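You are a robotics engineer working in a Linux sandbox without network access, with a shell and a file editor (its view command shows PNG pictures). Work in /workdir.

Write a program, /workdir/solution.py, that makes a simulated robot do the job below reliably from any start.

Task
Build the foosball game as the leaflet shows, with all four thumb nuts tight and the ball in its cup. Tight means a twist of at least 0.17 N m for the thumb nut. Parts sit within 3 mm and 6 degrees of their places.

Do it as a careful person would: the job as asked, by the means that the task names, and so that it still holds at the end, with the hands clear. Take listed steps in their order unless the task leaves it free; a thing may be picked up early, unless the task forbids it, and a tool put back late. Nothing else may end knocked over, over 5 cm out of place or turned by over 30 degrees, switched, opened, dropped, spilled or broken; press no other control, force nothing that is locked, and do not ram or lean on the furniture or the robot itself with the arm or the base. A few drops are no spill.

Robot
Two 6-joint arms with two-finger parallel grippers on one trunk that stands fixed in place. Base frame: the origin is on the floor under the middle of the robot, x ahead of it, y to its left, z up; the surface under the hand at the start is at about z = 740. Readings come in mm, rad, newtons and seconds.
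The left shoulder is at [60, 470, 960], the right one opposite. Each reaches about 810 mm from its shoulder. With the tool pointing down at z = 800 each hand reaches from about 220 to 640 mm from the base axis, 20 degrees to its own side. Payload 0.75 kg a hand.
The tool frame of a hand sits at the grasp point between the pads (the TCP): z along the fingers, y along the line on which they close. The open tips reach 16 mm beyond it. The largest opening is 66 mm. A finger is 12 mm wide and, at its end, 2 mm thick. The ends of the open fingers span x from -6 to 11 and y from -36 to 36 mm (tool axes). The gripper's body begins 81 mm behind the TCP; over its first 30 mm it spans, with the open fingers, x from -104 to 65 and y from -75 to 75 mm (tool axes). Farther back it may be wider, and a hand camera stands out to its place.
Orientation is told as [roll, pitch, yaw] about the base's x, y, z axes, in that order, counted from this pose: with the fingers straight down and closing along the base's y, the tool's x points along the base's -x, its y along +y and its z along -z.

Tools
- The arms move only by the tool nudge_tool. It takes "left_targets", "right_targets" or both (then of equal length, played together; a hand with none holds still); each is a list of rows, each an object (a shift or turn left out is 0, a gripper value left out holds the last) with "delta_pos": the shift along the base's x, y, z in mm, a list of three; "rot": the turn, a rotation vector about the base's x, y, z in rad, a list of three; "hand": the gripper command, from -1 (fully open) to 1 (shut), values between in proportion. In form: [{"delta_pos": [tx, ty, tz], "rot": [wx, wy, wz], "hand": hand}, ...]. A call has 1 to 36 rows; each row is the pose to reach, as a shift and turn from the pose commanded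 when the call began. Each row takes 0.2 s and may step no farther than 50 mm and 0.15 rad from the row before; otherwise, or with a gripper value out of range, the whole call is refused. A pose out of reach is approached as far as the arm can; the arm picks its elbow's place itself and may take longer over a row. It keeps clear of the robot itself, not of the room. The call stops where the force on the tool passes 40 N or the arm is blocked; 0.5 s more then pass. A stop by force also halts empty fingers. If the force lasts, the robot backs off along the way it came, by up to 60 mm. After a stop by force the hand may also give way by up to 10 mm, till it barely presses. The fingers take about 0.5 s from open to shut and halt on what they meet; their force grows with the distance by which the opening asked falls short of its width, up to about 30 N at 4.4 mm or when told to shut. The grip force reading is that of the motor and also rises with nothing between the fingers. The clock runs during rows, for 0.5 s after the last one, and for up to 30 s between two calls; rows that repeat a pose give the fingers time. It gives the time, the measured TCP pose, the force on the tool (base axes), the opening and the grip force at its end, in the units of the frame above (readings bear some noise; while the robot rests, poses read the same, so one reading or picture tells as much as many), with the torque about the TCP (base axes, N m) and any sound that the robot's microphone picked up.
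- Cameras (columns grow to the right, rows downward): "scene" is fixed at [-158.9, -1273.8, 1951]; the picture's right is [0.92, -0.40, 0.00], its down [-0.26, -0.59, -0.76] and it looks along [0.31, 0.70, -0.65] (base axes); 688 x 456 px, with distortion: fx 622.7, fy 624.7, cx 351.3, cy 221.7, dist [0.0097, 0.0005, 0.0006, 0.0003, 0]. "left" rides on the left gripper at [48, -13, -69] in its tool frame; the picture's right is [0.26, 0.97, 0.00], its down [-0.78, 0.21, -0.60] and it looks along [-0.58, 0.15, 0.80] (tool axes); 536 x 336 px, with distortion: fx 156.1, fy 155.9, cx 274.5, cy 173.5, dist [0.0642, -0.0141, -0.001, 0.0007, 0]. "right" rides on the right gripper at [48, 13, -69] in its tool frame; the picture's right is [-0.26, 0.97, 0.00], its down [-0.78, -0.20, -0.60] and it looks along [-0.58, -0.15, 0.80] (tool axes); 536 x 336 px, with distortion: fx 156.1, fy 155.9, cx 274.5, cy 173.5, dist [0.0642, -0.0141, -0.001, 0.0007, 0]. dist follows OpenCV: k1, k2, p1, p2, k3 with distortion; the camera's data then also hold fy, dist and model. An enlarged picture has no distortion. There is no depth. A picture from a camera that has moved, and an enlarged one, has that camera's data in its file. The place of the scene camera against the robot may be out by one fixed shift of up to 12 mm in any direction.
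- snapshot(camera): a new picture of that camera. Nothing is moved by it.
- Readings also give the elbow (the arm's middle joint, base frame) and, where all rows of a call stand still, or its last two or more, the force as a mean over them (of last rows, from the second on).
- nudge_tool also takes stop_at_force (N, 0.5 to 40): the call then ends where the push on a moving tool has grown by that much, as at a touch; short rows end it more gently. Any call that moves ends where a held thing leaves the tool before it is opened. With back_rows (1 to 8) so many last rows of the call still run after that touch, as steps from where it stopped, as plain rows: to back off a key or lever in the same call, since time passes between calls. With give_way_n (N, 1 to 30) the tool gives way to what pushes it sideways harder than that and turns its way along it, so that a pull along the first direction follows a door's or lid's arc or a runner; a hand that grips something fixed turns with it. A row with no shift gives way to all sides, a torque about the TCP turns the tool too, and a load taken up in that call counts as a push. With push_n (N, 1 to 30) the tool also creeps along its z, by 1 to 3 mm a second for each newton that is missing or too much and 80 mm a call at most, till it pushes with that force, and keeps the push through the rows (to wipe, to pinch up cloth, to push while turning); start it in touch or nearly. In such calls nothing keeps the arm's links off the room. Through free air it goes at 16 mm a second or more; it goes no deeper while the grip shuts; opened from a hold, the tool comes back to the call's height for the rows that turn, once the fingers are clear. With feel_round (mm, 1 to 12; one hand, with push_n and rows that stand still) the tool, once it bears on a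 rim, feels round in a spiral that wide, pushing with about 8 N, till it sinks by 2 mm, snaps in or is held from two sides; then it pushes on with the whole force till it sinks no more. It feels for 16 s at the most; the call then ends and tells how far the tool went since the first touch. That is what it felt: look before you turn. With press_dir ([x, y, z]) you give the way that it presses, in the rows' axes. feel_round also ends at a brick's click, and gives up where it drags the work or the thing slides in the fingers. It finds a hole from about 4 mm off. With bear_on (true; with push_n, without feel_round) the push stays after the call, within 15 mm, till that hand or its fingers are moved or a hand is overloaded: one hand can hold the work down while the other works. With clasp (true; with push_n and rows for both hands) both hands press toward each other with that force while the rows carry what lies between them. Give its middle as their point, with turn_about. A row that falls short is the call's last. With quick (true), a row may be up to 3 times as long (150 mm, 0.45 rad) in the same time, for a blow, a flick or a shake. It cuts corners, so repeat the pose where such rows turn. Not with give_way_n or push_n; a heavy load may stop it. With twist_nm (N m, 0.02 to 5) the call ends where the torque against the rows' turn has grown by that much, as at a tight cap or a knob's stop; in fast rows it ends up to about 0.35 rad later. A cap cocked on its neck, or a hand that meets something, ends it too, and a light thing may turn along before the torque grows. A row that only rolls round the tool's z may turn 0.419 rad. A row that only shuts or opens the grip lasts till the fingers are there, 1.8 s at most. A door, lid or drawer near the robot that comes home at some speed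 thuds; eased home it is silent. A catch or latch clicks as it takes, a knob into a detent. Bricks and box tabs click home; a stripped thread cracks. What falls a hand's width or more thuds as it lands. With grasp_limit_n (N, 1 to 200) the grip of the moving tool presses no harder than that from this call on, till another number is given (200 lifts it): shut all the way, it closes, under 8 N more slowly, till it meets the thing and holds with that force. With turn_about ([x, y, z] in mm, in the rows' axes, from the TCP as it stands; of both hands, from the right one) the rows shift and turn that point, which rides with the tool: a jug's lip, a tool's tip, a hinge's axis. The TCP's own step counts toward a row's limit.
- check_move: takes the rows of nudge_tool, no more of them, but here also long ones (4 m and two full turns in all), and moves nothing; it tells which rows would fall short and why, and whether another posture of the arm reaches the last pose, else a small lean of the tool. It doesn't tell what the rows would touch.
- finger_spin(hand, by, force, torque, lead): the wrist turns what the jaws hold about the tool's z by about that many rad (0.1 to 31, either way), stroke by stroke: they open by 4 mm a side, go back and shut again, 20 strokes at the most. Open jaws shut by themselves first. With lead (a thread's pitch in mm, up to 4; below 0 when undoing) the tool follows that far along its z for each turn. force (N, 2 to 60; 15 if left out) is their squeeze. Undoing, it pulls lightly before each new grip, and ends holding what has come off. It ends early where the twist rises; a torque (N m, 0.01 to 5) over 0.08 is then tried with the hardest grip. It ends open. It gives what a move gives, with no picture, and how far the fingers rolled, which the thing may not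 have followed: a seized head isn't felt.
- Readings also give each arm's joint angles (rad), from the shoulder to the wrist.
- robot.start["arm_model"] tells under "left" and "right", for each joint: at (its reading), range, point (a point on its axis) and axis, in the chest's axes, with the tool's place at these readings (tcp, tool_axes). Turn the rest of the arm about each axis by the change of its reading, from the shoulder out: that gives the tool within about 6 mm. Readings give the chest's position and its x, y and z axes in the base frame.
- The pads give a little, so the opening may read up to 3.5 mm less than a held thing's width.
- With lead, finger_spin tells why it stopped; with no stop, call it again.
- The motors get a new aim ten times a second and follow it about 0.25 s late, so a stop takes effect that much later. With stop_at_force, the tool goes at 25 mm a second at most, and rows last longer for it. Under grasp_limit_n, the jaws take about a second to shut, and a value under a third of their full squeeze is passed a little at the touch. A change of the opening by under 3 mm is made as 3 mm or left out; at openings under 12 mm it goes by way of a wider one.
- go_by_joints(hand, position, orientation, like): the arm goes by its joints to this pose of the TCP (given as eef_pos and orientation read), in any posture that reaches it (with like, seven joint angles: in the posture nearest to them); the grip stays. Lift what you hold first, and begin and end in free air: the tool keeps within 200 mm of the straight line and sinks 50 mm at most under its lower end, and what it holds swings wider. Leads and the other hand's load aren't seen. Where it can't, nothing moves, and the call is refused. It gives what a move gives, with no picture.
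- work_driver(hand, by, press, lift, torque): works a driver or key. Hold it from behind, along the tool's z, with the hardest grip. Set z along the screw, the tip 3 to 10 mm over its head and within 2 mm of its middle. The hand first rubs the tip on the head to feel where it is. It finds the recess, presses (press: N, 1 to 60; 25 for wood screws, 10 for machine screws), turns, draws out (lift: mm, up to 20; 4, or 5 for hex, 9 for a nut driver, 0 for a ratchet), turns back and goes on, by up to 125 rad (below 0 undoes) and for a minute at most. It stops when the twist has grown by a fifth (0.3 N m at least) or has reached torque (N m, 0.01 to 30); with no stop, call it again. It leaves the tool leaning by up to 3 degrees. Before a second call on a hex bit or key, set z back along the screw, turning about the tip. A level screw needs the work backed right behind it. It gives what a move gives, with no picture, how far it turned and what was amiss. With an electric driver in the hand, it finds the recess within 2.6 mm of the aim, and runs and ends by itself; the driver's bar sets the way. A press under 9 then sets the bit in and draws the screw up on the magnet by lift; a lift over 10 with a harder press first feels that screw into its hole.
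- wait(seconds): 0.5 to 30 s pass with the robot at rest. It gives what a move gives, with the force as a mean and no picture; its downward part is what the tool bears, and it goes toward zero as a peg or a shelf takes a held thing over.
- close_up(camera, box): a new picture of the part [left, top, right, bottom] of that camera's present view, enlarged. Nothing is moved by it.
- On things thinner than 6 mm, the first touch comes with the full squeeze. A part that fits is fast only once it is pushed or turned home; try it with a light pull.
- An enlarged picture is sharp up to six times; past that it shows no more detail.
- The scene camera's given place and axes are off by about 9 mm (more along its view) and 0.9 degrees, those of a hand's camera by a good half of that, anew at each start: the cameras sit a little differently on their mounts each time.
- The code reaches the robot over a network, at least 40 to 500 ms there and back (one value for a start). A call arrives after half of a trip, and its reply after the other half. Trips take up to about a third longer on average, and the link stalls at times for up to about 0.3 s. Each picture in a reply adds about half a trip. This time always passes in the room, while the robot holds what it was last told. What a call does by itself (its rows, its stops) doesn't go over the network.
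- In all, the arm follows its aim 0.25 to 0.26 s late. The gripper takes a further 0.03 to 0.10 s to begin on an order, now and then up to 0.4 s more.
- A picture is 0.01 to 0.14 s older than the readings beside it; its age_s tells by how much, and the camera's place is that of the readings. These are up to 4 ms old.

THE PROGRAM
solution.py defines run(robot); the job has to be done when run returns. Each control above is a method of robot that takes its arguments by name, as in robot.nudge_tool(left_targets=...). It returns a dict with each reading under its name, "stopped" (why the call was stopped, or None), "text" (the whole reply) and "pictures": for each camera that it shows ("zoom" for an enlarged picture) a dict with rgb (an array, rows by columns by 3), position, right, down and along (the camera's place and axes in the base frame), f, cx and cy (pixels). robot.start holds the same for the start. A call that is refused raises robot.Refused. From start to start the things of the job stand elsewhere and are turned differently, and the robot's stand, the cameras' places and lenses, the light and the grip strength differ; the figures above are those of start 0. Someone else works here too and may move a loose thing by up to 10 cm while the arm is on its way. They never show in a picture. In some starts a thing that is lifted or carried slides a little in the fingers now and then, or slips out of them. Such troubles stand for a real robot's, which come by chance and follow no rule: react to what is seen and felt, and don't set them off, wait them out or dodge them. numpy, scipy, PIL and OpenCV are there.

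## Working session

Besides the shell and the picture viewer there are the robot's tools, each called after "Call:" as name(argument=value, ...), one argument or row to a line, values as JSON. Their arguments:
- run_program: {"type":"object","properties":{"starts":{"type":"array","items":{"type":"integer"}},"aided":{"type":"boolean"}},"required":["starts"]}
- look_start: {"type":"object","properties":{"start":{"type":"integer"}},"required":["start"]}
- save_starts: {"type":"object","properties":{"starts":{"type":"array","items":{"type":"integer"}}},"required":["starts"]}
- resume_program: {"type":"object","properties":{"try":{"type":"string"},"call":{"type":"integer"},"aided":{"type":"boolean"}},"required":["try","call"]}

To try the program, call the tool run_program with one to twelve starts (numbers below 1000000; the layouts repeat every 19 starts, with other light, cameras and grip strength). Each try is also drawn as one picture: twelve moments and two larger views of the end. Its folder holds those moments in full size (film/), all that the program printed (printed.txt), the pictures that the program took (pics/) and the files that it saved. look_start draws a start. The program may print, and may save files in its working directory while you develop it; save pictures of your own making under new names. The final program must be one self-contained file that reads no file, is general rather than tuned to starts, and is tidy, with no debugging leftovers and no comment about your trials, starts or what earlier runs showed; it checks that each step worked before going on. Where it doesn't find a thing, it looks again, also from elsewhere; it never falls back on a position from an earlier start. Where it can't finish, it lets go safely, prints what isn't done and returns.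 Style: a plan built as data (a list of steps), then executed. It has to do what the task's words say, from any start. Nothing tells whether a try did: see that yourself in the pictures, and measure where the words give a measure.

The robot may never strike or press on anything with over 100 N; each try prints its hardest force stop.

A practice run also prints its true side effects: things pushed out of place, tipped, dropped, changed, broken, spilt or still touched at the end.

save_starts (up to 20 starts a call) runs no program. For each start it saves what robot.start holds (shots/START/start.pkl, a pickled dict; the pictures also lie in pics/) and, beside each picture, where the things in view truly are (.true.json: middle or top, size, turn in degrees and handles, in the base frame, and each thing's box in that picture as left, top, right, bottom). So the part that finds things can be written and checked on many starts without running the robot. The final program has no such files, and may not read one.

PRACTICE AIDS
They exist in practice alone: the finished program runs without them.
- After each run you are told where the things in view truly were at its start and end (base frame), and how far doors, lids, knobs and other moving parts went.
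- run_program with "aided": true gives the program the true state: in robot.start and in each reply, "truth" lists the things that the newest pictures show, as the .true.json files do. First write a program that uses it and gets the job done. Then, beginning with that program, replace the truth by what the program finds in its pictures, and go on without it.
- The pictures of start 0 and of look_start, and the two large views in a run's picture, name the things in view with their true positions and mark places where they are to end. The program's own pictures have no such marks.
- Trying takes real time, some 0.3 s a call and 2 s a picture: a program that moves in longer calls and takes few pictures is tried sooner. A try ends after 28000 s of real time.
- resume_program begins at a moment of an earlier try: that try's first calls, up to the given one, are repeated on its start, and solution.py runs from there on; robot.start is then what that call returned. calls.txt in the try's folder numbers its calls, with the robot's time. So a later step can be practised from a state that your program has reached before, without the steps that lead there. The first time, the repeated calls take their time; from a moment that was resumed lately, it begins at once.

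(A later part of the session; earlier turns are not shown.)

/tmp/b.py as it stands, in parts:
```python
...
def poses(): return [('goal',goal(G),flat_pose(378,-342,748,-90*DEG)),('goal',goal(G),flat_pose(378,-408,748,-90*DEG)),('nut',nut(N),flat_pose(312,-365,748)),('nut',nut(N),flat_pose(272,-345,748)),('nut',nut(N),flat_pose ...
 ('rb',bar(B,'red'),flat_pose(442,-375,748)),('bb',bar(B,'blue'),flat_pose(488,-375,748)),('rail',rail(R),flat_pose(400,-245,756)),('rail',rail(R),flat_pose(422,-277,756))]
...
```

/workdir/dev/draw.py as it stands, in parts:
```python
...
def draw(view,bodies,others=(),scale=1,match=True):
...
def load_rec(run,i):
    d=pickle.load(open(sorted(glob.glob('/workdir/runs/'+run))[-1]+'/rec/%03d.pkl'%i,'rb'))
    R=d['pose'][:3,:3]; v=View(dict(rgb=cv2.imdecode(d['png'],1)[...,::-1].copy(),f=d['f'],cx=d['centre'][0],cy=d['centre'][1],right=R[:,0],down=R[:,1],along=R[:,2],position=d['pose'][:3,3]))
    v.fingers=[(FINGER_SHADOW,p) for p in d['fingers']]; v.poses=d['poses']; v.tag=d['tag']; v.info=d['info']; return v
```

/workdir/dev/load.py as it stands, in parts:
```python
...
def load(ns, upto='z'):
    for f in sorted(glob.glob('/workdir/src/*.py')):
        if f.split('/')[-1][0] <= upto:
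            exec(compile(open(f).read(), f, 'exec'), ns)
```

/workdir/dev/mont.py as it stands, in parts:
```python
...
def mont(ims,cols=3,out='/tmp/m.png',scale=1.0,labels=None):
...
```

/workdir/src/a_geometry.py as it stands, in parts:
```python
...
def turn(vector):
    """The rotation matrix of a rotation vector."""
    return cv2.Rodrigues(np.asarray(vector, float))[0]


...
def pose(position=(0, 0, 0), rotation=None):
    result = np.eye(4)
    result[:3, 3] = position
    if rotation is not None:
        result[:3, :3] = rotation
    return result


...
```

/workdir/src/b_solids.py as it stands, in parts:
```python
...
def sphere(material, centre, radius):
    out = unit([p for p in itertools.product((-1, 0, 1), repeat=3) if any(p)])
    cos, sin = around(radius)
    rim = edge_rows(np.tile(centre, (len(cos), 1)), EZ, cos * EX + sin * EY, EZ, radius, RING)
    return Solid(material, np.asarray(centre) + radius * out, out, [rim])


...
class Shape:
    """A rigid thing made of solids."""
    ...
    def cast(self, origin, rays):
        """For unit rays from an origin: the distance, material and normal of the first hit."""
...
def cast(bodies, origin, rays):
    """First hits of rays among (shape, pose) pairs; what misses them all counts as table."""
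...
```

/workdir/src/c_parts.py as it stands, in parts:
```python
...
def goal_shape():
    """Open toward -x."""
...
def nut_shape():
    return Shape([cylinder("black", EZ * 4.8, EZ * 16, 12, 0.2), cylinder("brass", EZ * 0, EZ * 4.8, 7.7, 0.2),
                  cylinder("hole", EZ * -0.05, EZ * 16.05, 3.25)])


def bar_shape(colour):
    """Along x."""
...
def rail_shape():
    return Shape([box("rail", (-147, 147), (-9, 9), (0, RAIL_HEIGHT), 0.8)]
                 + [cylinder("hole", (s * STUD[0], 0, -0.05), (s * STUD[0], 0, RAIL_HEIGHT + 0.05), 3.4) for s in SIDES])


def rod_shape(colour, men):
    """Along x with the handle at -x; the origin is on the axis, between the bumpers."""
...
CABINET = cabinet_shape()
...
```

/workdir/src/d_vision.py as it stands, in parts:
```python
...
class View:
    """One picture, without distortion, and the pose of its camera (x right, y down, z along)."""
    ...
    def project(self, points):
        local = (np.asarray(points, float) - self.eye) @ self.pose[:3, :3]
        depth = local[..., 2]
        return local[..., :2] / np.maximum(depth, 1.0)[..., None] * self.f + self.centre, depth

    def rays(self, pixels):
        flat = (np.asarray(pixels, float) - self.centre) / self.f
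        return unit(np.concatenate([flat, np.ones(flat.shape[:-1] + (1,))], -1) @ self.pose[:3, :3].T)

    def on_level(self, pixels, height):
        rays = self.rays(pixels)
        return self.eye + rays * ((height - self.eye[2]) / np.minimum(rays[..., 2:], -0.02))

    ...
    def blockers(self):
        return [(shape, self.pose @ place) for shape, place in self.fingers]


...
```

```bash
cd /workdir; cat dev/aid.py; cat solution.py; cat dev/env.py dev/load.py dev/draw.py dev/rec.py dev/recs.py
```

```text
def true_things(reply):
    t=reply['truth']; out={}
    for x in (t if isinstance(t,list) else sum(t.values(),[])): out[(x['name'],tuple(x['centre']))]=x
    return list(out.values())
def true_cabinet(reply):
    x=[t for t in true_things(reply) if 'cabinet' in t['name']][0]
    return flat_pose(*x['centre'][:2],740,x['yaw']*DEG)@pose((0,13.4,0))
def show(p): return '(%.1f,%.1f,%.1f|%.1f)'%(*p[:3,3],yaw_of(p)/DEG)
def sd(t): return str(t/[DEG,DEG,DEG,1,1,1])
def park(a): a.sweep(pose((250,a.sign*520,1020),DOWN))
def calibrate(robot,arms=None):
    if arms is None:
        arms=[Arm(robot,h) for h in('left','right')]
        for a in arms: park(a)
    c=Calibration(arms,true_cabinet(robot.start))
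    for a in arms:
        for roll,lean,side,dist in ((0,0,0,300),(-75,15,-25,300),(-150,0,20,250),(0,30,0,330),(75,15,25,300),(150,0,-20,250)):
            t=apply(c.cabinet,(0,0,50)); t=t+50*unit((a.link.shoulder-t)*[1,1,0])
            T=a.viewpoint(t,dist,roll*DEG,lean*DEG,side*DEG)
            if T is None: print('none'); continue
            a.sweep(T); f=c.sight_cabinet(a,spread((0,0,2),(10,10,0)) if not c.sightings else 0)
        for w in (66,25):
            a.grip(w); f=c.sight_fingers(a)
        a.grip(66); park(a)
    return arms,c
def st(a,tag=''):
    r=a.reply; h=a.side; print(tag,show(a.tool),'F',r[h+'_ft_force'],r[h+'_moment'],'o',r[h+'_opening'],r[h+'_grip_force'],r['stopped'] or '',r.get('sound',''))
def cab(a,C,extra=spread((0.3,0.3,3),(6,6,1)),others=(),near=None):
    v=a.look(apply(C,CABINET.corners) if near is None else near); f=fit([v],CABINET,C,a.doubt(C[:3,3])+extra,others); record('cab',v,[(CABINET,f.pose)],share=f.share); return f
def show(p): return '(%.1f,%.1f,%.1f|%.1f)'%(*p[:3,3],math.atan2(p[1,0],p[0,0])/DEG)
def true_pose(t,h):
    return flat_pose(*t['centre'][:2],t['foot_top_z'][0],t['yaw']*DEG)
def see(a,shape,P,extra,others=(),tag='see',near=None,grow=8):
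    pts=apply(P,np.array(list(itertools.product(*zip(shape.low-grow,shape.high+grow))))) if near is None else near
    v=a.look(pts); f=fit([v],shape,P,extra,others); record(tag,v,[(shape,f.pose)]+list(others),share=f.share,first=1); return f
def settle(a,T,tol=0.5,n=3):
    for _ in range(n):
        if norm(difference(a.tool,T)[3:5])<tol: break
        a.glide(T,10)
def pick(a,shape,P,G,width,others=()):
    T=P@G; a.sweep(pose((*T[:2,3]-55*T[:2,2],930),T[:3,:3]),opening=66); a.glide(T@pose(-EZ*55))
    f=see(a,shape,P,a.doubt(P[:3,3])+spread((1,1,2),(3,3,1)),others); print('seen',show(f.pose),'%.2f'%f.share,sd(difference(f.pose,P)))
    P=f.pose; P=pose(P[:3,3],swing(P[:3,2],EZ)@P[:3,:3]); T=P@G
    a.glide(T@pose(-EZ*22),12,opening=width+14); a.glide(T,8); print('err',sd(difference(a.tool,T))); settle(a,T,1.0)
    a.grip(0); st(a,'shut'); H=inverse(a.tool)@P
    a.glide(shifted(a.tool,EZ*30),12); a.glide(pose((*a.tool[:2,3],930),a.tool[:3,:3])); st(a,'up')
    return H
def held(a,shape,H,first=True):
    P=a.tool@H; near=apply(a.tool,list(itertools.product((-30,55),(-25,25),(0,20)))) if shape.reach>40 else None
    f=see(a,shape,P,spread((1.5,4,1.5),(2,1,2),a.tool,about=a.tool[:3,3]-P[:3,3]),tag='held',near=near)
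    N=inverse(a.tool)@f.pose; print('held %.2f'%f.share,sd(difference(N,H))); return N
def place(a,shape,H,C,target,depth,others=(),push=1.5):
    T=C@target@inverse(H); a.sweep(pose((*T[:2,3],930),T[:3,:3])); a.glide(shifted(T,EZ*(depth+18)),20)
    H=held(a,shape,H); p=(C@target)[:3,3]
    v=a.look(p+np.array(list(itertools.product((-80,80),(-80,80),(-30,0))))); f=fit([v],CABINET,C,a.doubt(C[:3,3])+spread((0,0,1),(3,3,0)),[(shape,a.tool@H)]+list(others)); record('cab',v,[(CABINET,f.pose),(shape,a.tool@H)],share=f.share,first=1)
    print('cab %.2f'%f.share,sd(difference(f.pose,C))); C=f.pose; T=C@target@inverse(H)
    for dz in (depth+8,depth+2):
        a.glide(shifted(T,EZ*dz),4); print(' at',dz,sd(difference(a.tool,shifted(T,EZ*dz))))
    settle(a,shifted(T,EZ*(depth+2)))
    for dz in (depth-2,depth-5,depth/3,-push):
        if dz<-push: continue
        a.glide(shifted(T,EZ*dz),2,free=False); e=difference(a.tool,shifted(T,EZ*dz)); print(' at %.0f'%dz,sd(e),a.reply[a.side+'_ft_force'])
        if e[5]>4: break
    return H,C
def revive(robot,k,path='/workdir/dev/state.pkl'):
    s0=pickle.load(open(f'/workdir/shots/{k}/start.pkl','rb')); now=robot.start
    class R:
        start=s0
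        def __getattr__(s,n): return getattr(robot,n)
    S,C,H=pickle.load(open(path,'rb')); arms=[Arm(R(),h) for h in('left','right')]
    for a,s in zip(arms,S):
        a.errors,a.error_doubt,a.aim,a.slack,a.given_mount=s; a.note(now)
    return arms,C,H
def roll(a,angle,step=0.4,dz=0,**o):
    n=int(abs(angle)/step)+1
    T0=a.link.tool(a.aim); rows=[]
    for k in range(n):
        aim=a.aim.copy(); aim[5]+=angle*(k+1)/n; d=difference(shifted(a.link.tool(aim),EZ*dz*(k+1)/n),T0); rows.append(dict(delta_pos=d[3:].tolist(),rot=d[:3].tolist()))
    r=a.note(a.robot.nudge_tool(**{a.side+'_targets':rows},**o))
    a.aim=a.read.copy() if r['stopped'] else a.link.angles(shifted(a.link.tool(aim),EZ*dz))
    return r
def said(r):
    L=r['text'].split('\n'); return ' | '.join(l for l in L if not l.startswith(('left_','right_','chest','time_s','right j','left j','truth')))[:400]
def peck(a,T,depth,lift=7):
    q=a.reading_for(T); u=(a.reading_for(shifted(T,EZ*10))-q)/10
    w=np.where(u>=0,1,-1)*np.maximum(np.abs(u),0.045*DEG); up=a.reading_for(shifted(a.tool,EZ*max(0,lift+T[2,3]-a.tool[2,3])))
    path=[up,up]+[q+w*h for h in(lift,lift,lift*0.65,lift*0.35,lift*0.12,0)]+[q-u*h for h in(depth/3,depth*2/3,depth)]
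    aims=[r+a.lead(r,np.sign(u)*(np.abs(u)>0.01*DEG)) for r in path[:2]]+[r+a.lead(r,np.sign(w)) for r in path[2:4]]+[r+a.lead(r,-np.sign(w)) for r in path[4:]]
    a.command(aims)
def seek(a,T0,depth,sigma=1.3,catch=0.8,n=25,say=None):
    g=np.arange(-5,5.01,0.2); X,Y=np.meshgrid(g,g,indexing='ij'); P=1/(1+(X**2+Y**2)/(3*sigma**2))**2.5; b=np.zeros(3)
    for k in range(n):
        i=np.unravel_index(cv2.GaussianBlur(P,(0,0),3).argmax(),P.shape); want=np.array([g[i[0]],g[i[1]],0])
        peck(a,shifted(T0,want+b),depth); e=(a.tool-T0)[:3,3]
        if say: say('peck want %s'%want[:2])
        if e[2]<-2: return k+1
        b-=0.5*(e-want)*[1,1,0]
        P=cv2.GaussianBlur(P*(1-0.92/(1+np.exp((np.hypot(X-e[0],Y-e[1])-catch)/0.15))),(0,0),0.6)
    return 0
exec(open('/workdir/dev/env.py').read()); exec(open('/workdir/dev/aid.py').read())
def cube(c,*h): return np.asarray(c,float)+np.array(list(itertools.product(*[(-x,x) for x in np.broadcast_to(h,3)])))
def above(a,t,dist,heading):
    ahead=a.mount[:3,3]+dist*unit([-0.16,0,0.99]); x,y,_=t-a.link.shoulder; out=unit([x,y,0])
    for tilt in np.arange(0,60,4)*DEG:
        R=turn(np.cross(out,EZ)*tilt)@turn(EZ*heading)@DOWN; T=pose(t-R@ahead,R)
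        if a.room(T)>15: return T
def run(robot):
    arms=[Arm(robot,h) for h in('left','right')]
    for a in arms: park(a)
    for a in arms:
        a.sweep(above(a,np.array([500,0,770.]),400,-a.sign*1.57)); record('over',a.look()); record('over2',a.look(cube((500,0,770),300,200,0))); park(a)
    arms,c=calibrate(robot,arms); C=c.cabinet; TT=true_things(robot.start); n=0
    for a in arms:
        for dy in(270,400):
            t=np.array([C[0,3]-30,C[1,3]+a.sign*dy,745]); a.sweep(above(a,t,430,-a.sign*1.57)); v=a.look(cube(t,260,140,0)); record('tile',v)
            if dy==270: record('wide',a.look())
            for x in TT:
                p=np.array(x['centre'])
                if 'cabinet' in x['name'] or (a.sign*(p[1]-C[1,3])<0) or (abs(p[1]-C[1,3])<335)!=(dy==270): continue
                r=max(x['size'])/2+12; record('part '+x['name'],a.look(cube(p,r,r if r<90 else 50,10)))
        park(a)
    pickle.dump(([(x.errors,x.error_doubt,x.aim,x.slack,x.given_mount) for x in arms],C,TT),open('state.pkl','wb'))
import sys,pickle,json,glob,time; sys.path.insert(0,'/workdir/dev')
from load import load; load(globals())
exec(open('/workdir/dev/draw.py').read())
exec(open('/workdir/dev/rec.py').read())
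"""loads the sources into one namespace"""
import glob
def load(ns, upto='z'):
    for f in sorted(glob.glob('/workdir/src/*.py')):
        if f.split('/')[-1][0] <= upto:
            exec(compile(open(f).read(), f, 'exec'), ns)
from mont import *
def tool_pose(r,h): return pose(r[h+'_eef_pos'],Rotation.from_euler('xyz',r[h+'_orientation']).as_matrix()@DOWN)
def draw(view,bodies,others=(),scale=1,match=True):
    im=cv2.resize(view.rgb,None,fx=scale,fy=scale,interpolation=cv2.INTER_CUBIC) if scale!=1 else view.rgb.copy()
    im=np.ascontiguousarray(im)
    for k,(s,p) in enumerate(bodies):
        o=Outline(view,s,p,list(others)+[b for j,b in enumerate(bodies) if j!=k],900)
        if len(o)<1: continue
        px=view.project(apply(p,o.points))[0]
        off,st=o.matches(p,3)
        for u,d,q in zip((px+0.5)*scale-0.5,off,st):
            c=(0,255,255) if q>0.4 and abs(d)<1.3 else (255,0,255)
            cv2.circle(im,(int(round(u[0]*16)),int(round(u[1]*16))),10,c,-1,cv2.LINE_AA,4)
    return im
np.set_printoptions(linewidth=200,suppress=True,precision=2)
def load_rec(run,i):
    d=pickle.load(open(sorted(glob.glob('/workdir/runs/'+run))[-1]+'/rec/%03d.pkl'%i,'rb'))
    R=d['pose'][:3,:3]; v=View(dict(rgb=cv2.imdecode(d['png'],1)[...,::-1].copy(),f=d['f'],cx=d['centre'][0],cy=d['centre'][1],right=R[:,0],down=R[:,1],along=R[:,2],position=d['pose'][:3,3]))
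    v.fingers=[(FINGER_SHADOW,p) for p in d['fingers']]; v.poses=d['poses']; v.tag=d['tag']; v.info=d['info']; return v
import pickle,os,time as _time
REC=[]
def record(tag,view,bodies=(),**info):
    ok,jpg=cv2.imencode('.png',view.rgb[...,::-1]); n=len(REC); REC.append(tag)
    im=draw(view,list(bodies)[:1] if info.pop('first',0) else list(bodies)) 
    cv2.putText(im,'%d %s '%(n,tag)+' '.join('%s=%.2f'%kv for kv in info.items()),(4,im.shape[0]-6),0,0.45,(255,255,0),1)
    os.makedirs('rec',exist_ok=True); cv2.imwrite('rec/%03d.jpg'%n,im[...,::-1],[1,85])
    pickle.dump(dict(tag=tag,png=jpg,f=view.f,centre=view.centre,pose=view.pose,fingers=[p for s,p in view.fingers],poses=[p for s,p in bodies],info=info),open('rec/%03d.pkl'%n,'wb'))
import sys,glob,cv2; sys.path.insert(0,'/workdir/dev')
from mont import mont
d=sorted(glob.glob('/workdir/runs/'+sys.argv[1]))[-1]; ids=[]
for a in sys.argv[2].split(','):
    ids+=list(range(int(a.split('-')[0]),int(a.split('-')[-1])+1))
ims=[cv2.imread(f'{d}/rec/{i:03d}.jpg') for i in ids]; ims=[i[...,::-1] for i in ims if i is not None]
sc=float(sys.argv[3]) if len(sys.argv)>3 else 0.75
mont(ims,cols=max(1,min(len(ims),int(1650/536/sc))),scale=sc,labels=['']*len(ims))
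```

```bash
cd /workdir; cat dev/mont.py dev/truth.py dev/ortho.py; ls runs/026_start0/rec | wc -l; python3 - <<'E'
exec(open('/workdir/dev/env.py').read())
for k in (0,1):
  n=len(glob.glob(f'runs/026_start{k}/rec/*.pkl'))
  print([(i,load_rec(f'026_start{k}',i).tag) for i in range(n) if i<4 or i>=20])
S,C,TT=pickle.load(open('runs/026_start0/state.pkl','rb'))
for t in TT: print(t)
E
```

```text
import numpy as np, cv2
def mont(ims,cols=3,out='/tmp/m.png',scale=1.0,labels=None):
    ims=[cv2.resize(i,None,fx=scale,fy=scale,interpolation=cv2.INTER_AREA if scale<1 else cv2.INTER_CUBIC) if scale!=1 else i for i in ims]
    H=max(i.shape[0] for i in ims);W=max(i.shape[1] for i in ims)
    M=np.zeros((H*((len(ims)+cols-1)//cols),W*cols,3),np.uint8)
    for k,i in enumerate(ims):
        y,x=k//cols*H,k%cols*W
        M[y:y+i.shape[0],x:x+i.shape[1]]=i
        cv2.putText(M,str(labels[k] if labels is not None else k),(x+4,y+16),0,0.55,(255,255,0),2)
    cv2.imwrite(out,M[...,::-1])
def plot(series,W=900,H=170,line=True):
    """series: list of (x,y)"""
    im=np.full((H,W,3),255,np.uint8); X=np.concatenate([s[0] for s in series]); Y=np.concatenate([s[1] for s in series])
    fx=lambda x:(45+(np.asarray(x)-X.min())/(np.ptp(X)+1e-9)*(W-55)).astype(int); fy=lambda y:(H-8-(np.asarray(y)-Y.min())/(np.ptp(Y)+1e-9)*(H-16)).astype(int)
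    cv2.line(im,(0,int(fy(0))),(W,int(fy(0))),(190,190,190)); cv2.line(im,(int(fx(0)),0),(int(fx(0)),H),(190,190,190))
    for k,(x,y) in enumerate(series):
        c=[(0,0,200),(220,0,0),(0,150,0),(200,120,0)][k%4]; p=np.c_[fx(x),fy(y)]
        if line and k==0: cv2.polylines(im,[p.astype(np.int32)],False,c)
        for u in p: cv2.circle(im,tuple(map(int,u)),2,c,-1)
    cv2.putText(im,'%.2f'%Y.max(),(0,30),0,.4,(0,0,0)); cv2.putText(im,'%.2f'%Y.min(),(0,H-4),0,.4,(0,0,0)); cv2.putText(im,'x %.2f..%.2f'%(X.min(),X.max()),(W-130,H-4),0,.4,(0,0,0)); cv2.rectangle(im,(0,0),(W-1,H-1),(0,0,0))
    return im
import json,glob
def things(k):
    out={}
    for cam in('scene','left','right'):
        for t in json.load(open(f'/workdir/shots/{k}/pics/000_{cam}.true.json'))['things']:
            out[(t['name'],tuple(t['centre']))]=t
    return list(out.values())
if __name__=='__main__':
    ab={'foosball cabinet':'CAB','red keeper rod':'rk','blue forward rod':'bf','red forward rod':'rf','blue keeper rod':'bk','side rail':'rail','goal':'goal','red score bar':'rbar','blue score bar':'bbar','yellow ball':'ball','thumb nut':'nut'}
    for k in range(14):
        print(k,' '.join('%s(%d,%d,%d|%d%s)'%(ab.get(t['name'],t['name']),*t['centre'],t['yaw'],' t%d'%t['tilt'] if t['tilt'] else '') for t in sorted(things(k),key=lambda t:ab.get(t['name']))))
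def ortho(v,O,u,w,us,ws,s=2.2):
    U,W=np.meshgrid(np.arange(us[0],us[1],1/s),np.arange(ws[0],ws[1],1/s)); px=v.project(O+U[...,None]*u+W[...,None]*w)[0].astype(np.float32)
    im=cv2.remap(v.rgb,px[...,0],px[...,1],cv2.INTER_CUBIC); im=(255*(im/255.)**0.6).astype(np.uint8)
    for a in range(-400,900,20):
        if us[0]<a<us[1]: x=int((a-us[0])*s); im[::3,x]=(0,255,255); cv2.putText(im,str(a),(x-10,10),0,.33,(255,255,0))
        if ws[0]<a<ws[1]: y=int((a-ws[0])*s); im[y,::3]=(0,255,255); cv2.putText(im,str(a),(0,y),0,.33,(255,255,0))
    return im
82
[(0, 'over'), (1, 'over2'), (2, 'over'), (3, 'over2'), (20, 'tile'), (21, 'wide'), (22, 'part red forward rod'), (23, 'part blue keeper rod'), (24, 'tile'), (25, 'part red keeper rod'), (26, 'part blue forward rod'), (27, 'tile'), (28, 'wide'), (29, 'part side rail'), (30, 'part goal'), (31, 'part side rail'), (32, 'part thumb nut'), (33, 'tile'), (34, 'part red score bar'), (35, 'part goal'), (36, 'part blue score bar'), (37, 'part yellow ball'), (38, 'part thumb nut'), (39, 'part thumb nut'), (40, 'part thumb nut')]
[(0, 'over'), (1, 'over2'), (2, 'over'), (3, 'over2'), (20, 'tile'), (21, 'wide'), (22, 'part red forward rod'), (23, 'part blue keeper rod'), (24, 'tile'), (25, 'part red keeper rod'), (26, 'part blue forward rod'), (27, 'tile'), (28, 'wide'), (29, 'part side rail'), (30, 'part goal'), (31, 'part side rail'), (32, 'part yellow ball'), (33, 'part thumb nut'), (34, 'tile'), (35, 'part red score bar'), (36, 'part goal'), (37, 'part blue score bar'), (38, 'part thumb nut'), (39, 'part thumb nut'), (40, 'part thumb nut')]
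{'name': 'foosball cabinet', 'centre': [446.0, -6.0, 791.0], 'size': [348.0, 197.0, 103.0], 'yaw': -179.0, 'tilt': 0, 'foot_top_z': [740.0, 843.0]}
{'name': 'red keeper rod', 'centre': [369.0, 383.0, 787.0], 'size': [17.0, 270.0, 62.0], 'yaw': -90.0, 'tilt': 9, 'foot_top_z': [755.0, 819.0]}
{'name': 'blue forward rod', 'centre': [403.0, 444.0, 771.0], 'size': [17.0, 270.0, 62.0], 'yaw': -79.0, 'tilt': 0, 'foot_top_z': [740.0, 802.0]}
{'name': 'red forward rod', 'centre': [369.0, 278.0, 787.0], 'size': [17.0, 270.0, 62.0], 'yaw': -90.0, 'tilt': 0, 'foot_top_z': [756.0, 818.0]}
{'name': 'blue keeper rod', 'centre': [415.0, 225.0, 787.0], 'size': [17.0, 270.0, 62.0], 'yaw': 90.0, 'tilt': 9, 'foot_top_z': [755.0, 819.0]}
{'name': 'side rail', 'centre': [468.0, -196.0, 746.0], 'size': [294.0, 18.0, 12.0], 'yaw': 1.0, 'tilt': 0, 'foot_top_z': [740.0, 752.0]}
{'name': 'goal', 'centre': [378.0, -340.0, 773.0], 'size': [32.0, 54.0, 50.0], 'yaw': -90.0, 'tilt': 0, 'foot_top_z': [748.0, 798.0]}
{'name': 'red score bar', 'centre': [442.0, -373.0, 760.0], 'size': [16.0, 108.0, 25.0], 'yaw': 0.0, 'tilt': 0, 'foot_top_z': [748.0, 773.0]}
{'name': 'side rail', 'centre': [400.0, -287.0, 762.0], 'size': [294.0, 18.0, 12.0], 'yaw': 0.0, 'tilt': 0, 'foot_top_z': [756.0, 768.0]}
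{'name': 'goal', 'centre': [378.0, -406.0, 773.0], 'size': [32.0, 54.0, 50.0], 'yaw': -90.0, 'tilt': 0, 'foot_top_z': [748.0, 798.0]}
{'name': 'blue score bar', 'centre': [488.0, -373.0, 760.0], 'size': [16.0, 108.0, 25.0], 'yaw': 0.0, 'tilt': 0, 'foot_top_z': [748.0, 773.0]}
{'name': 'yellow ball', 'centre': [535.0, -370.0, 758.0], 'size': [18.0, 18.0, 18.0], 'yaw': -90.0, 'tilt': 0, 'foot_top_z': [749.0, 767.0]}
{'name': 'thumb nut', 'centre': [308.0, -450.0, 750.0], 'size': [24.0, 24.0, 16.0], 'yaw': -9.0, 'tilt': 14, 'foot_top_z': [739.0, 761.0]}
{'name': 'thumb nut', 'centre': [272.0, -398.0, 756.0], 'size': [24.0, 24.0, 16.0], 'yaw': -90.0, 'tilt': 0, 'foot_top_z': [748.0, 764.0]}
{'name': 'thumb nut', 'centre': [317.0, -342.0, 756.0], 'size': [24.0, 24.0, 16.0], 'yaw': -90.0, 'tilt': 0, 'foot_top_z': [748.0, 764.0]}
{'name': 'thumb nut', 'centre': [543.0, -448.0, 751.0], 'size': [24.0, 24.0, 16.0], 'yaw': 123.0, 'tilt': 48, 'foot_top_z': [734.0, 768.0]}
```

```bash
cd /workdir; python3 dev/recs.py 026_start0 0-3,20-31 0.75
```

```text
(no output)
```

View /tmp/m.png

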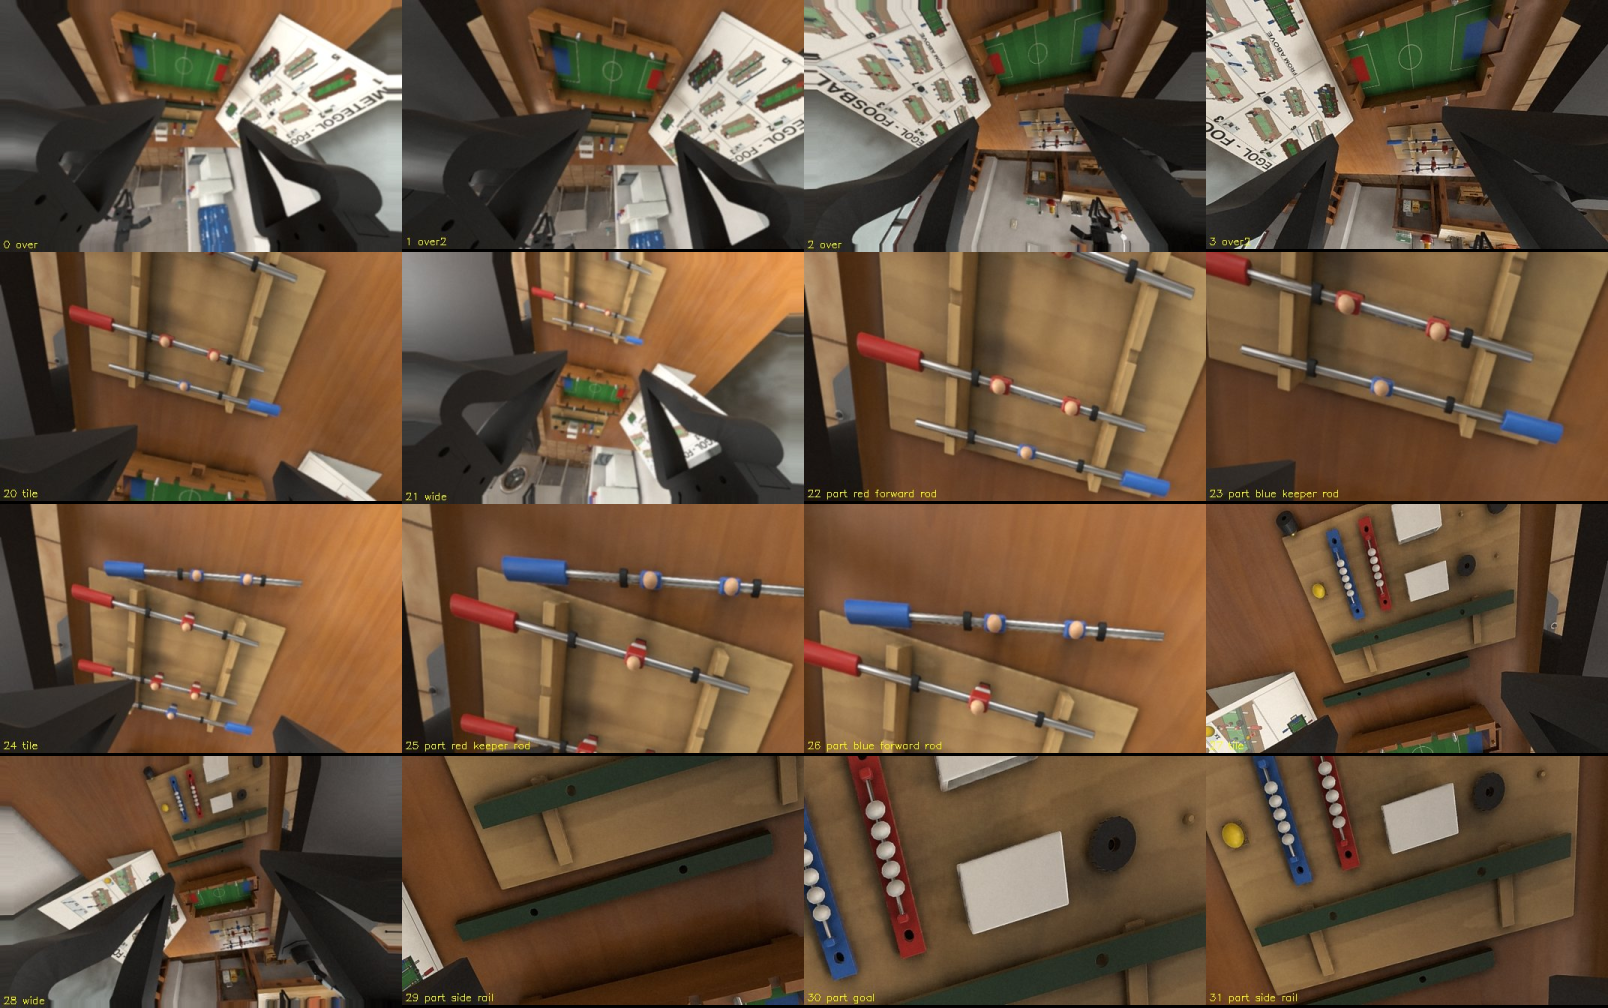

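```bash
cd /workdir; cat > /tmp/a.py <<'E'
exec(open('/workdir/dev/env.py').read())
ims=[];L=[]
for k in (1,3,4,6,9,10,12):
  n=len(glob.glob(f'runs/026_start{k}/rec/*.pkl'))
  vs=[load_rec(f'026_start{k}',i) for i in range(n)]
  t=[v for v in vs if v.tag=='tile']
  ims+=[vs[0].rgb,t[0].rgb,t[1].rgb,t[2].rgb,t[3].rgb]; L+=[k]*5
mont(ims,cols=5,scale=0.6,labels=L)
E
python3 /tmp/a.py
```

```text
(no output)
```

View /tmp/m.png

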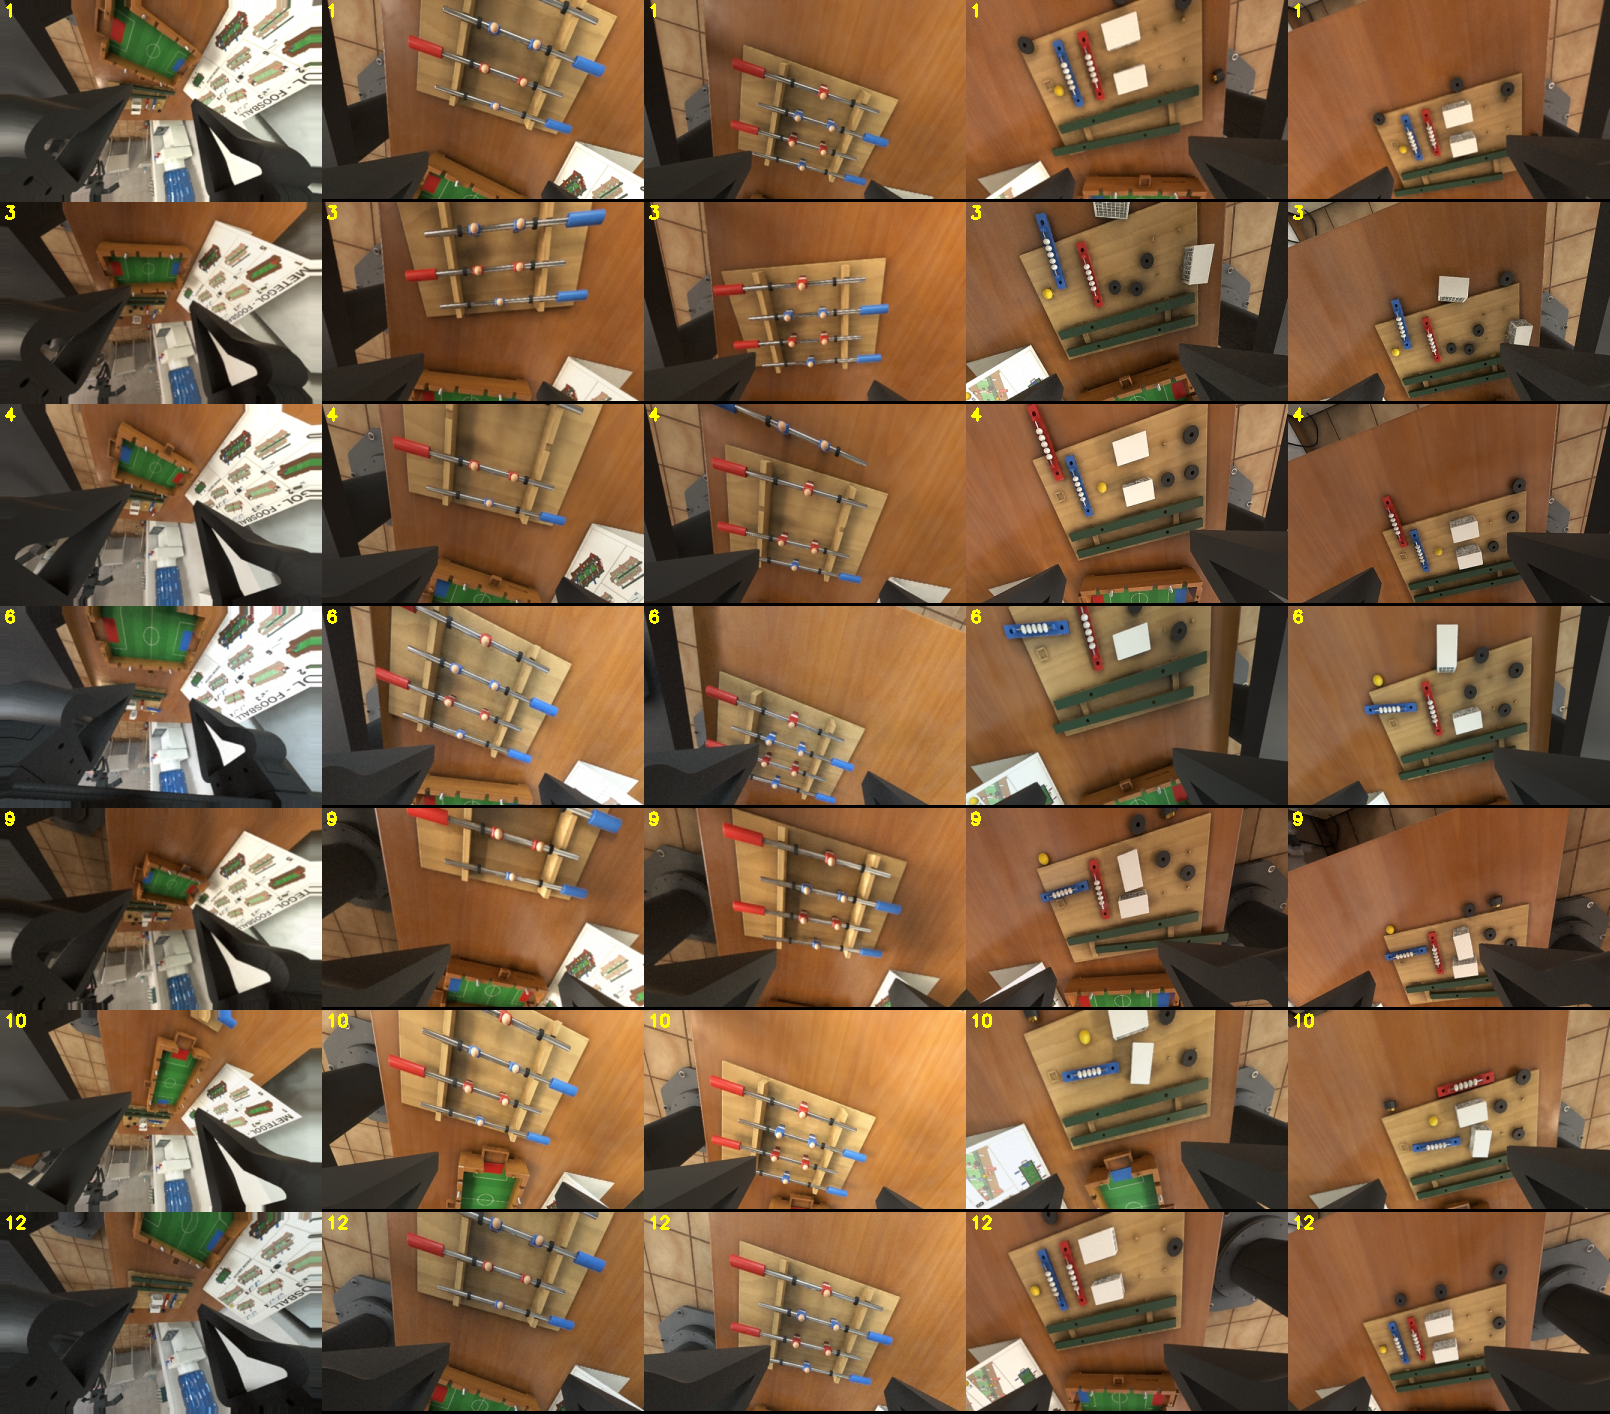

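```bash
cd /workdir; cat > /tmp/a.py <<'E'
exec(open('/workdir/dev/env.py').read())
ims=[]
for k in (0,7,10):
  s=pickle.load(open(f'shots/{k}/start.pkl','rb')); p=s['pictures']['scene']; print(k,p['position'])
  v=View(p); c=v.project([600,0,800])[0].astype(int); ims.append(cv2.resize(v.rgb[max(0,c[1]-112):c[1]+56,c[0]-134:c[0]+134],None,fx=2,fy=2,interpolation=cv2.INTER_CUBIC))
for k,i in ((0,21),(0,28),(10,21)): ims.append(load_rec(f'026_start{k}',i).rgb)
mont(ims,cols=3)
E
python3 /tmp/a.py; grep -l -i "leaflet\|sheet" runs/*/*.txt | head; 
```

```text
0 [ -158.9 -1273.8  1951. ]
7 [  10.   576.6 1736.1]
10 [ 278.9 -616.6 1691.9]
```

View /tmp/m.png

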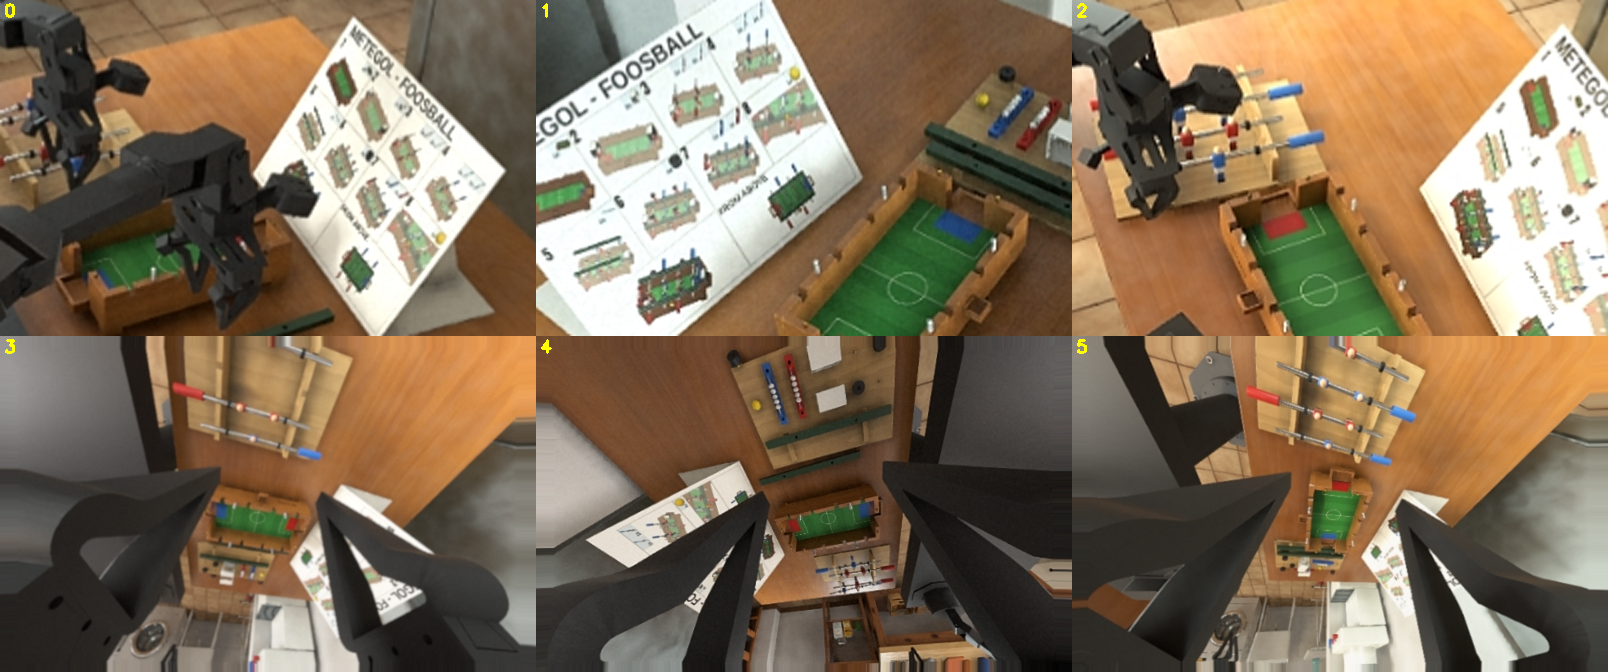

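```bash
cd /workdir; cat > /tmp/a.py <<'E'
exec(open('/workdir/dev/env.py').read())
s=pickle.load(open(f'shots/0/start.pkl','rb')); v=View(s['pictures']['scene']); c=v.project([600,0,800])[0].astype(int); o=np.array([c[0]-134,max(0,c[1]-112)])
a,b=load_rec('026_start0',21),load_rec('026_start0',28)
def tri(*L):
    A=0;B=0
    for w,p in L:
        r=w.rays(p); M=np.eye(3)-np.outer(r,r); A=A+M; B=B+M@w.eye
    return np.linalg.solve(A,B)
S=lambda x,y:(v,o+np.array([x,y])/2)
print('TR',tri(S(505,170),(b,(51,204))))
print('BR',tri((a,(290,227)),(b,(204,126))),a.on_level((290,227),742),b.on_level((204,126),742))
print('BL',a.on_level((342,149),742),v.on_level(S(258,160)[1],742))
print('foot',a.on_level((392,165),742),b.on_level((141,137),742),v.on_level(S(495,315)[1],742))
for z in(1000,1006,1012): print('TL',v.on_level(S(355,17)[1],z),v.on_level(S(505,170)[1],z))
E
python3 /tmp/a.py
```

```text
TR [ 777.47 -274.37 1018.28]
BR [ 641.33 -264.71  746.97] [ 646.18 -272.78  742.  ] [ 641.82 -263.79  742.  ]
BL [675.12 149.51 742.  ] [704.54 229.65 742.  ]
foot [865.08 138.   742.  ] [ 833.93 -282.39  742.  ] [ 838.54 -252.5   742.  ]
TL [ 838.63  192.61 1000.  ] [ 806.45 -240.69 1000.  ]
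TL [ 832.33  183.36 1006.  ] [ 800.36 -247.2  1006.  ]
TL [ 826.04  174.11 1012.  ] [ 794.27 -253.72 1012.  ]
```

```bash
cd /workdir; cat >> src/c_parts.py <<'E'
E
cat > dev/tpose.py <<'E'
SH={'side rail':rail_shape(),'goal':goal_shape(),'thumb nut':nut_shape(),'red score bar':bar_shape('red'),'blue score bar':bar_shape('blue'),
 'red keeper rod':rod_shape('red',(0,)),'blue keeper rod':rod_shape('blue',(0,)),'red forward rod':rod_shape('red',(-34,34)),'blue forward rod':rod_shape('blue',(-34,34)),'yellow ball':Shape([sphere('yellow',(0,0,9),9)])}
def tpose(t):
    s=SH[t['name']]; y=t['yaw']*DEG+(math.pi/2 if 'rod' in t['name'] or 'bar' in t['name'] else 0)
    R=turn(EZ*y); return pose(np.array(t['centre'])-R@((s.low+s.high)/2),R)
def survey(k,tags=('tile',)):
    n=len(glob.glob(f'/workdir/runs/026_start{k}/rec/*.pkl'))
    vs=[load_rec(f'026_start{k}',i) for i in range(n)]
    S,C,TT=pickle.load(open(f'/workdir/runs/026_start{k}/state.pkl','rb'))
    return vs,C,TT
E
cat > /tmp/a.py <<'E'
exec(open('/workdir/dev/env.py').read()); exec(open('/workdir/dev/tpose.py').read())
names=list(COLOURS)
g=np.stack(np.meshgrid(np.arange(0,536,2),np.arange(0,336,2)),-1).reshape(-1,2)
print('   ',' '.join('%s %s'%(n,LOOKS[MATERIAL[n]].round(2)) for n in('pitch','wood','red','blue','white','black','rail','yellow','board','table')))
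for k in (0,1,3,4,6,9,10,12):
  vs,C,TT=survey(k); T=[v for v in vs if v.tag=='tile']; cabv=[v for v in vs if v.tag=='cabinet']
  for side in(0,1):
    out={}
    B=[(SH[t['name']],tpose(t)) for t in TT if t['name'] in SH and not t['tilt']>10]
    for v,bodies in [(v,B) for v in T[2*side:2*side+2]]+[(cabv[6*side],[(CABINET,cabv[6*side].poses[0])])]:
      d,m,nn,o=cast(bodies+v.blockers(),v.eye,v.rays(g)); f=v.image[g[:,1],g[:,0]]
      for n in('pitch','wood','red','blue','white','black','rail','yellow'):
        if bodies is not B and n not in('pitch','wood'): continue
        s=(m==MATERIAL[n])&(nn[:,2]>0.7)&(o>=0)&(o<len(bodies))
        if s.sum()>5: out.setdefault(n,[]).append(f[s])
      if bodies is B: out.setdefault('all',[]).append(f[o<0])
    print(k,'LR'[side],' '.join('%s %s'%(n[:3],np.median(np.vstack(out[n]),0).round(2)) for n in('pitch','wood','all','red','blue','white','black','rail','yellow') if n in out))
E
python3 /tmp/a.py | sed 's/\[ */[/g; s/  */ /g'
```

```text
 pitch [-0.85 -0.71 2.57] wood [0.43 -0.58 2.81] red [1.49 0. 2.57] blue [-0.54 0.63 2.82] white [-0. -0.03 3.27] black [0. 0.02 2.37] rail [-0.33 -0.25 2.45] yellow [0.16 -1.47 2.92] board [0.23 -0.5 2.89] table [0.42 -0.47 2.77]Traceback (most recent call last):
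  File "/tmp/a.py", line 11, in <module>
    d,m,nn,o=cast(bodies+v.blockers(),v.eye,v.rays(g)); f=v.image[g[:,1],g[:,0]]
                                                          ~~~~~~~^^^^^^^^^^^^^^^
IndexError: index 332 is out of bounds for axis 0 with size 332
```

```bash
cd /workdir; sed -i 's/np.arange(0,536,2),np.arange(0,336,2)/np.arange(0,520,2),np.arange(0,320,2)/' /tmp/a.py; python3 /tmp/a.py | sed 's/\[ */[/g; s/  */ /g' | tail -16
```

```text
0 L pit [-0.58 -0.68 2.47] woo [0.41 -0.46 2.67] all [0.37 -0.41 2.77] red [0.91 -0.11 2.72] blu [-0.37 0.45 2.87] bla [0.06 -0.07 2.53]
0 R pit [-0.56 -0.65 2.48] woo [0.38 -0.42 2.69] all [0.38 -0.38 2.64] red [0.96 -0.15 2.47] blu [-0.32 0.4 2.59] whi [0.05 -0.07 3.15] bla [0.08 -0.07 2.31] rai [-0.14 -0.24 2.41] yel [0.2 -1.14 2.83]
1 L pit [-0.59 -0.73 2.48] woo [0.42 -0.52 2.66] all [0.29 -0.44 2.77] red [1.02 -0.17 2.66] blu [-0.25 0.37 2.85] bla [0.11 -0.17 2.6 ]
1 R pit [-0.54 -0.72 2.59] woo [0.45 -0.5 2.75] all [0.42 -0.44 2.78] red [0.89 -0.21 2.63] blu [-0.16 0.3 2.77] whi [0.07 -0.12 3.29] bla [0.12 -0.11 2.44] rai [-0.13 -0.31 2.53] yel [0.24 -1.11 2.92]
3 L pit [-0.53 -0.77 2.37] woo [0.46 -0.55 2.59] all [0.4 -0.49 2.74] red [1.02 -0.23 2.64] blu [-0.27 0.33 2.82] bla [0.21 -0.25 2.72]
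3 R pit [-0.56 -0.7 2.54] woo [0.39 -0.48 2.79] all [0.34 -0.39 2.75] red [0.3 -0.4 2.73] blu [0.22 -0.33 2.7 ] whi [0.05 -0.1 2.78] bla [0.21 -0.33 2.53] rai [-0.18 -0.28 2.46] yel [0.22 -0.83 2.8 ]
4 L pit [-0.57 -0.73 2.42] woo [0.43 -0.5 2.63] all [0.29 -0.43 2.76] red [0.97 -0.17 2.69] blu [-0.28 0.4 2.81] bla [0.08 -0.1 2.42]
4 R pit [-0.55 -0.69 2.6 ] woo [0.42 -0.47 2.8 ] all [0.4 -0.41 2.74] red [1.05 -0.16 2.55] blu [-0.27 0.36 2.73] whi [0.06 -0.09 3.3 ] bla [0.09 -0.08 2.49] rai [-0.13 -0.26 2.54] yel [0.22 -1.13 2.91]
6 L pit [-0.6 -0.66 2.65] woo [0.37 -0.44 2.85] all [0.33 -0.41 2.9 ] red [0.86 -0.09 2.81] blu [-0.43 0.45 2.97] bla [0.02 -0.03 2.6 ]
6 R pit [-0.64 -0.65 2.59] woo [0.33 -0.42 2.77] all [0.31 -0.37 2.77] red [0.83 -0.13 2.64] blu [-0.45 0.45 2.79] whi [-0.02 -0.05 3.26] bla [0.01 -0.05 2.44] rai [-0.23 -0.23 2.53] yel [0.13 -1.17 2.93]
9 L pit [-0.57 -0.74 2.62] woo [0.45 -0.56 2.77] all [0.33 -0.46 2.74] red [1.13 -0.21 2.73] blu [-0.41 0.39 2.91] bla [0.11 -0.15 2.57]
9 R pit [-0.51 -0.7 2.64] woo [0.45 -0.48 2.85] all [0.39 -0.4 2.75] red [0.78 -0.17 2.64] blu [-0.05 0.22 2.72] whi [0.09 -0.1 3.22] bla [0.13 -0.1 2.45] rai [-0.08 -0.27 2.56] yel [0.25 -1.03 2.83]
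10 L pit [-0.62 -0.78 2.59] woo [0.42 -0.56 2.77] all [0.34 -0.49 2.94] red [0.93 -0.2 2.86] blu [-0.28 0.33 2.98] bla [0.1 -0.15 2.62]
10 R pit [-0.63 -0.71 2.67] woo [0.39 -0.52 2.82] all [0.35 -0.42 2.83] red [0.94 -0.17 2.62] blu [-0.32 0.38 2.77] whi [0.02 -0.07 3.28] bla [0.08 -0.11 2.58] rai [-0.17 -0.28 2.59] yel [0.18 -1.25 2.91]
12 L pit [-0.61 -0.66 2.46] woo [0.37 -0.43 2.68] all [0.31 -0.38 2.84] red [0.84 -0.1 2.81] blu [-0.48 0.46 2.91] bla [0.04 -0.07 2.8 ]
12 R pit [-0.58 -0.69 2.59] woo [0.41 -0.44 2.79] all [0.39 -0.4 2.77] red [1. -0.17 2.6 ] blu [-0.27 0.38 2.7 ] whi [0.06 -0.08 3.27] bla [0.09 -0.08 2.48] rai [-0.14 -0.27 2.54] yel [0.21 -0.95 2.93]
```

```bash
cd /workdir; cat > /tmp/a.py <<'E'
exec(open('/workdir/dev/env.py').read()); exec(open('/workdir/dev/tpose.py').read())
ims=[]
for k in (3,9):
  vs,C,TT=survey(k); T=[v for v in vs if v.tag=='tile']
  B=[(SH[t['name']],tpose(t)) for t in TT if t['name'] in SH and not t['tilt']>10]
  ims+=[draw(T[1],B),draw(T[2],B),draw(T[3],B)]
  print([round(v.info['share'],2) for v in vs if v.tag in('cabinet','fingers')],C[:3,3],[t['centre'] for t in TT if 'cab' in t['name']])
mont(ims,cols=3)
E
python3 /tmp/a.py
```

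```text
[0.84, 0.81, 0.83, 0.78, 0.75, 0.81, 0.58, 0.62, 0.88, 0.87, 0.88, 0.85, 0.85, 0.91, 0.59, 0.46] [476.49 -47.16 740.  ] [[470.0, -64.0, 791.0]]
[0.77, 0.71, 0.85, 0.79, 0.74, 0.8, 0.71, 0.64, 0.86, 0.85, 0.89, 0.84, 0.84, 0.85, 0.56, 0.35] [600.37 -80.02 740.  ] [[601.0, -65.0, 791.0]]
```

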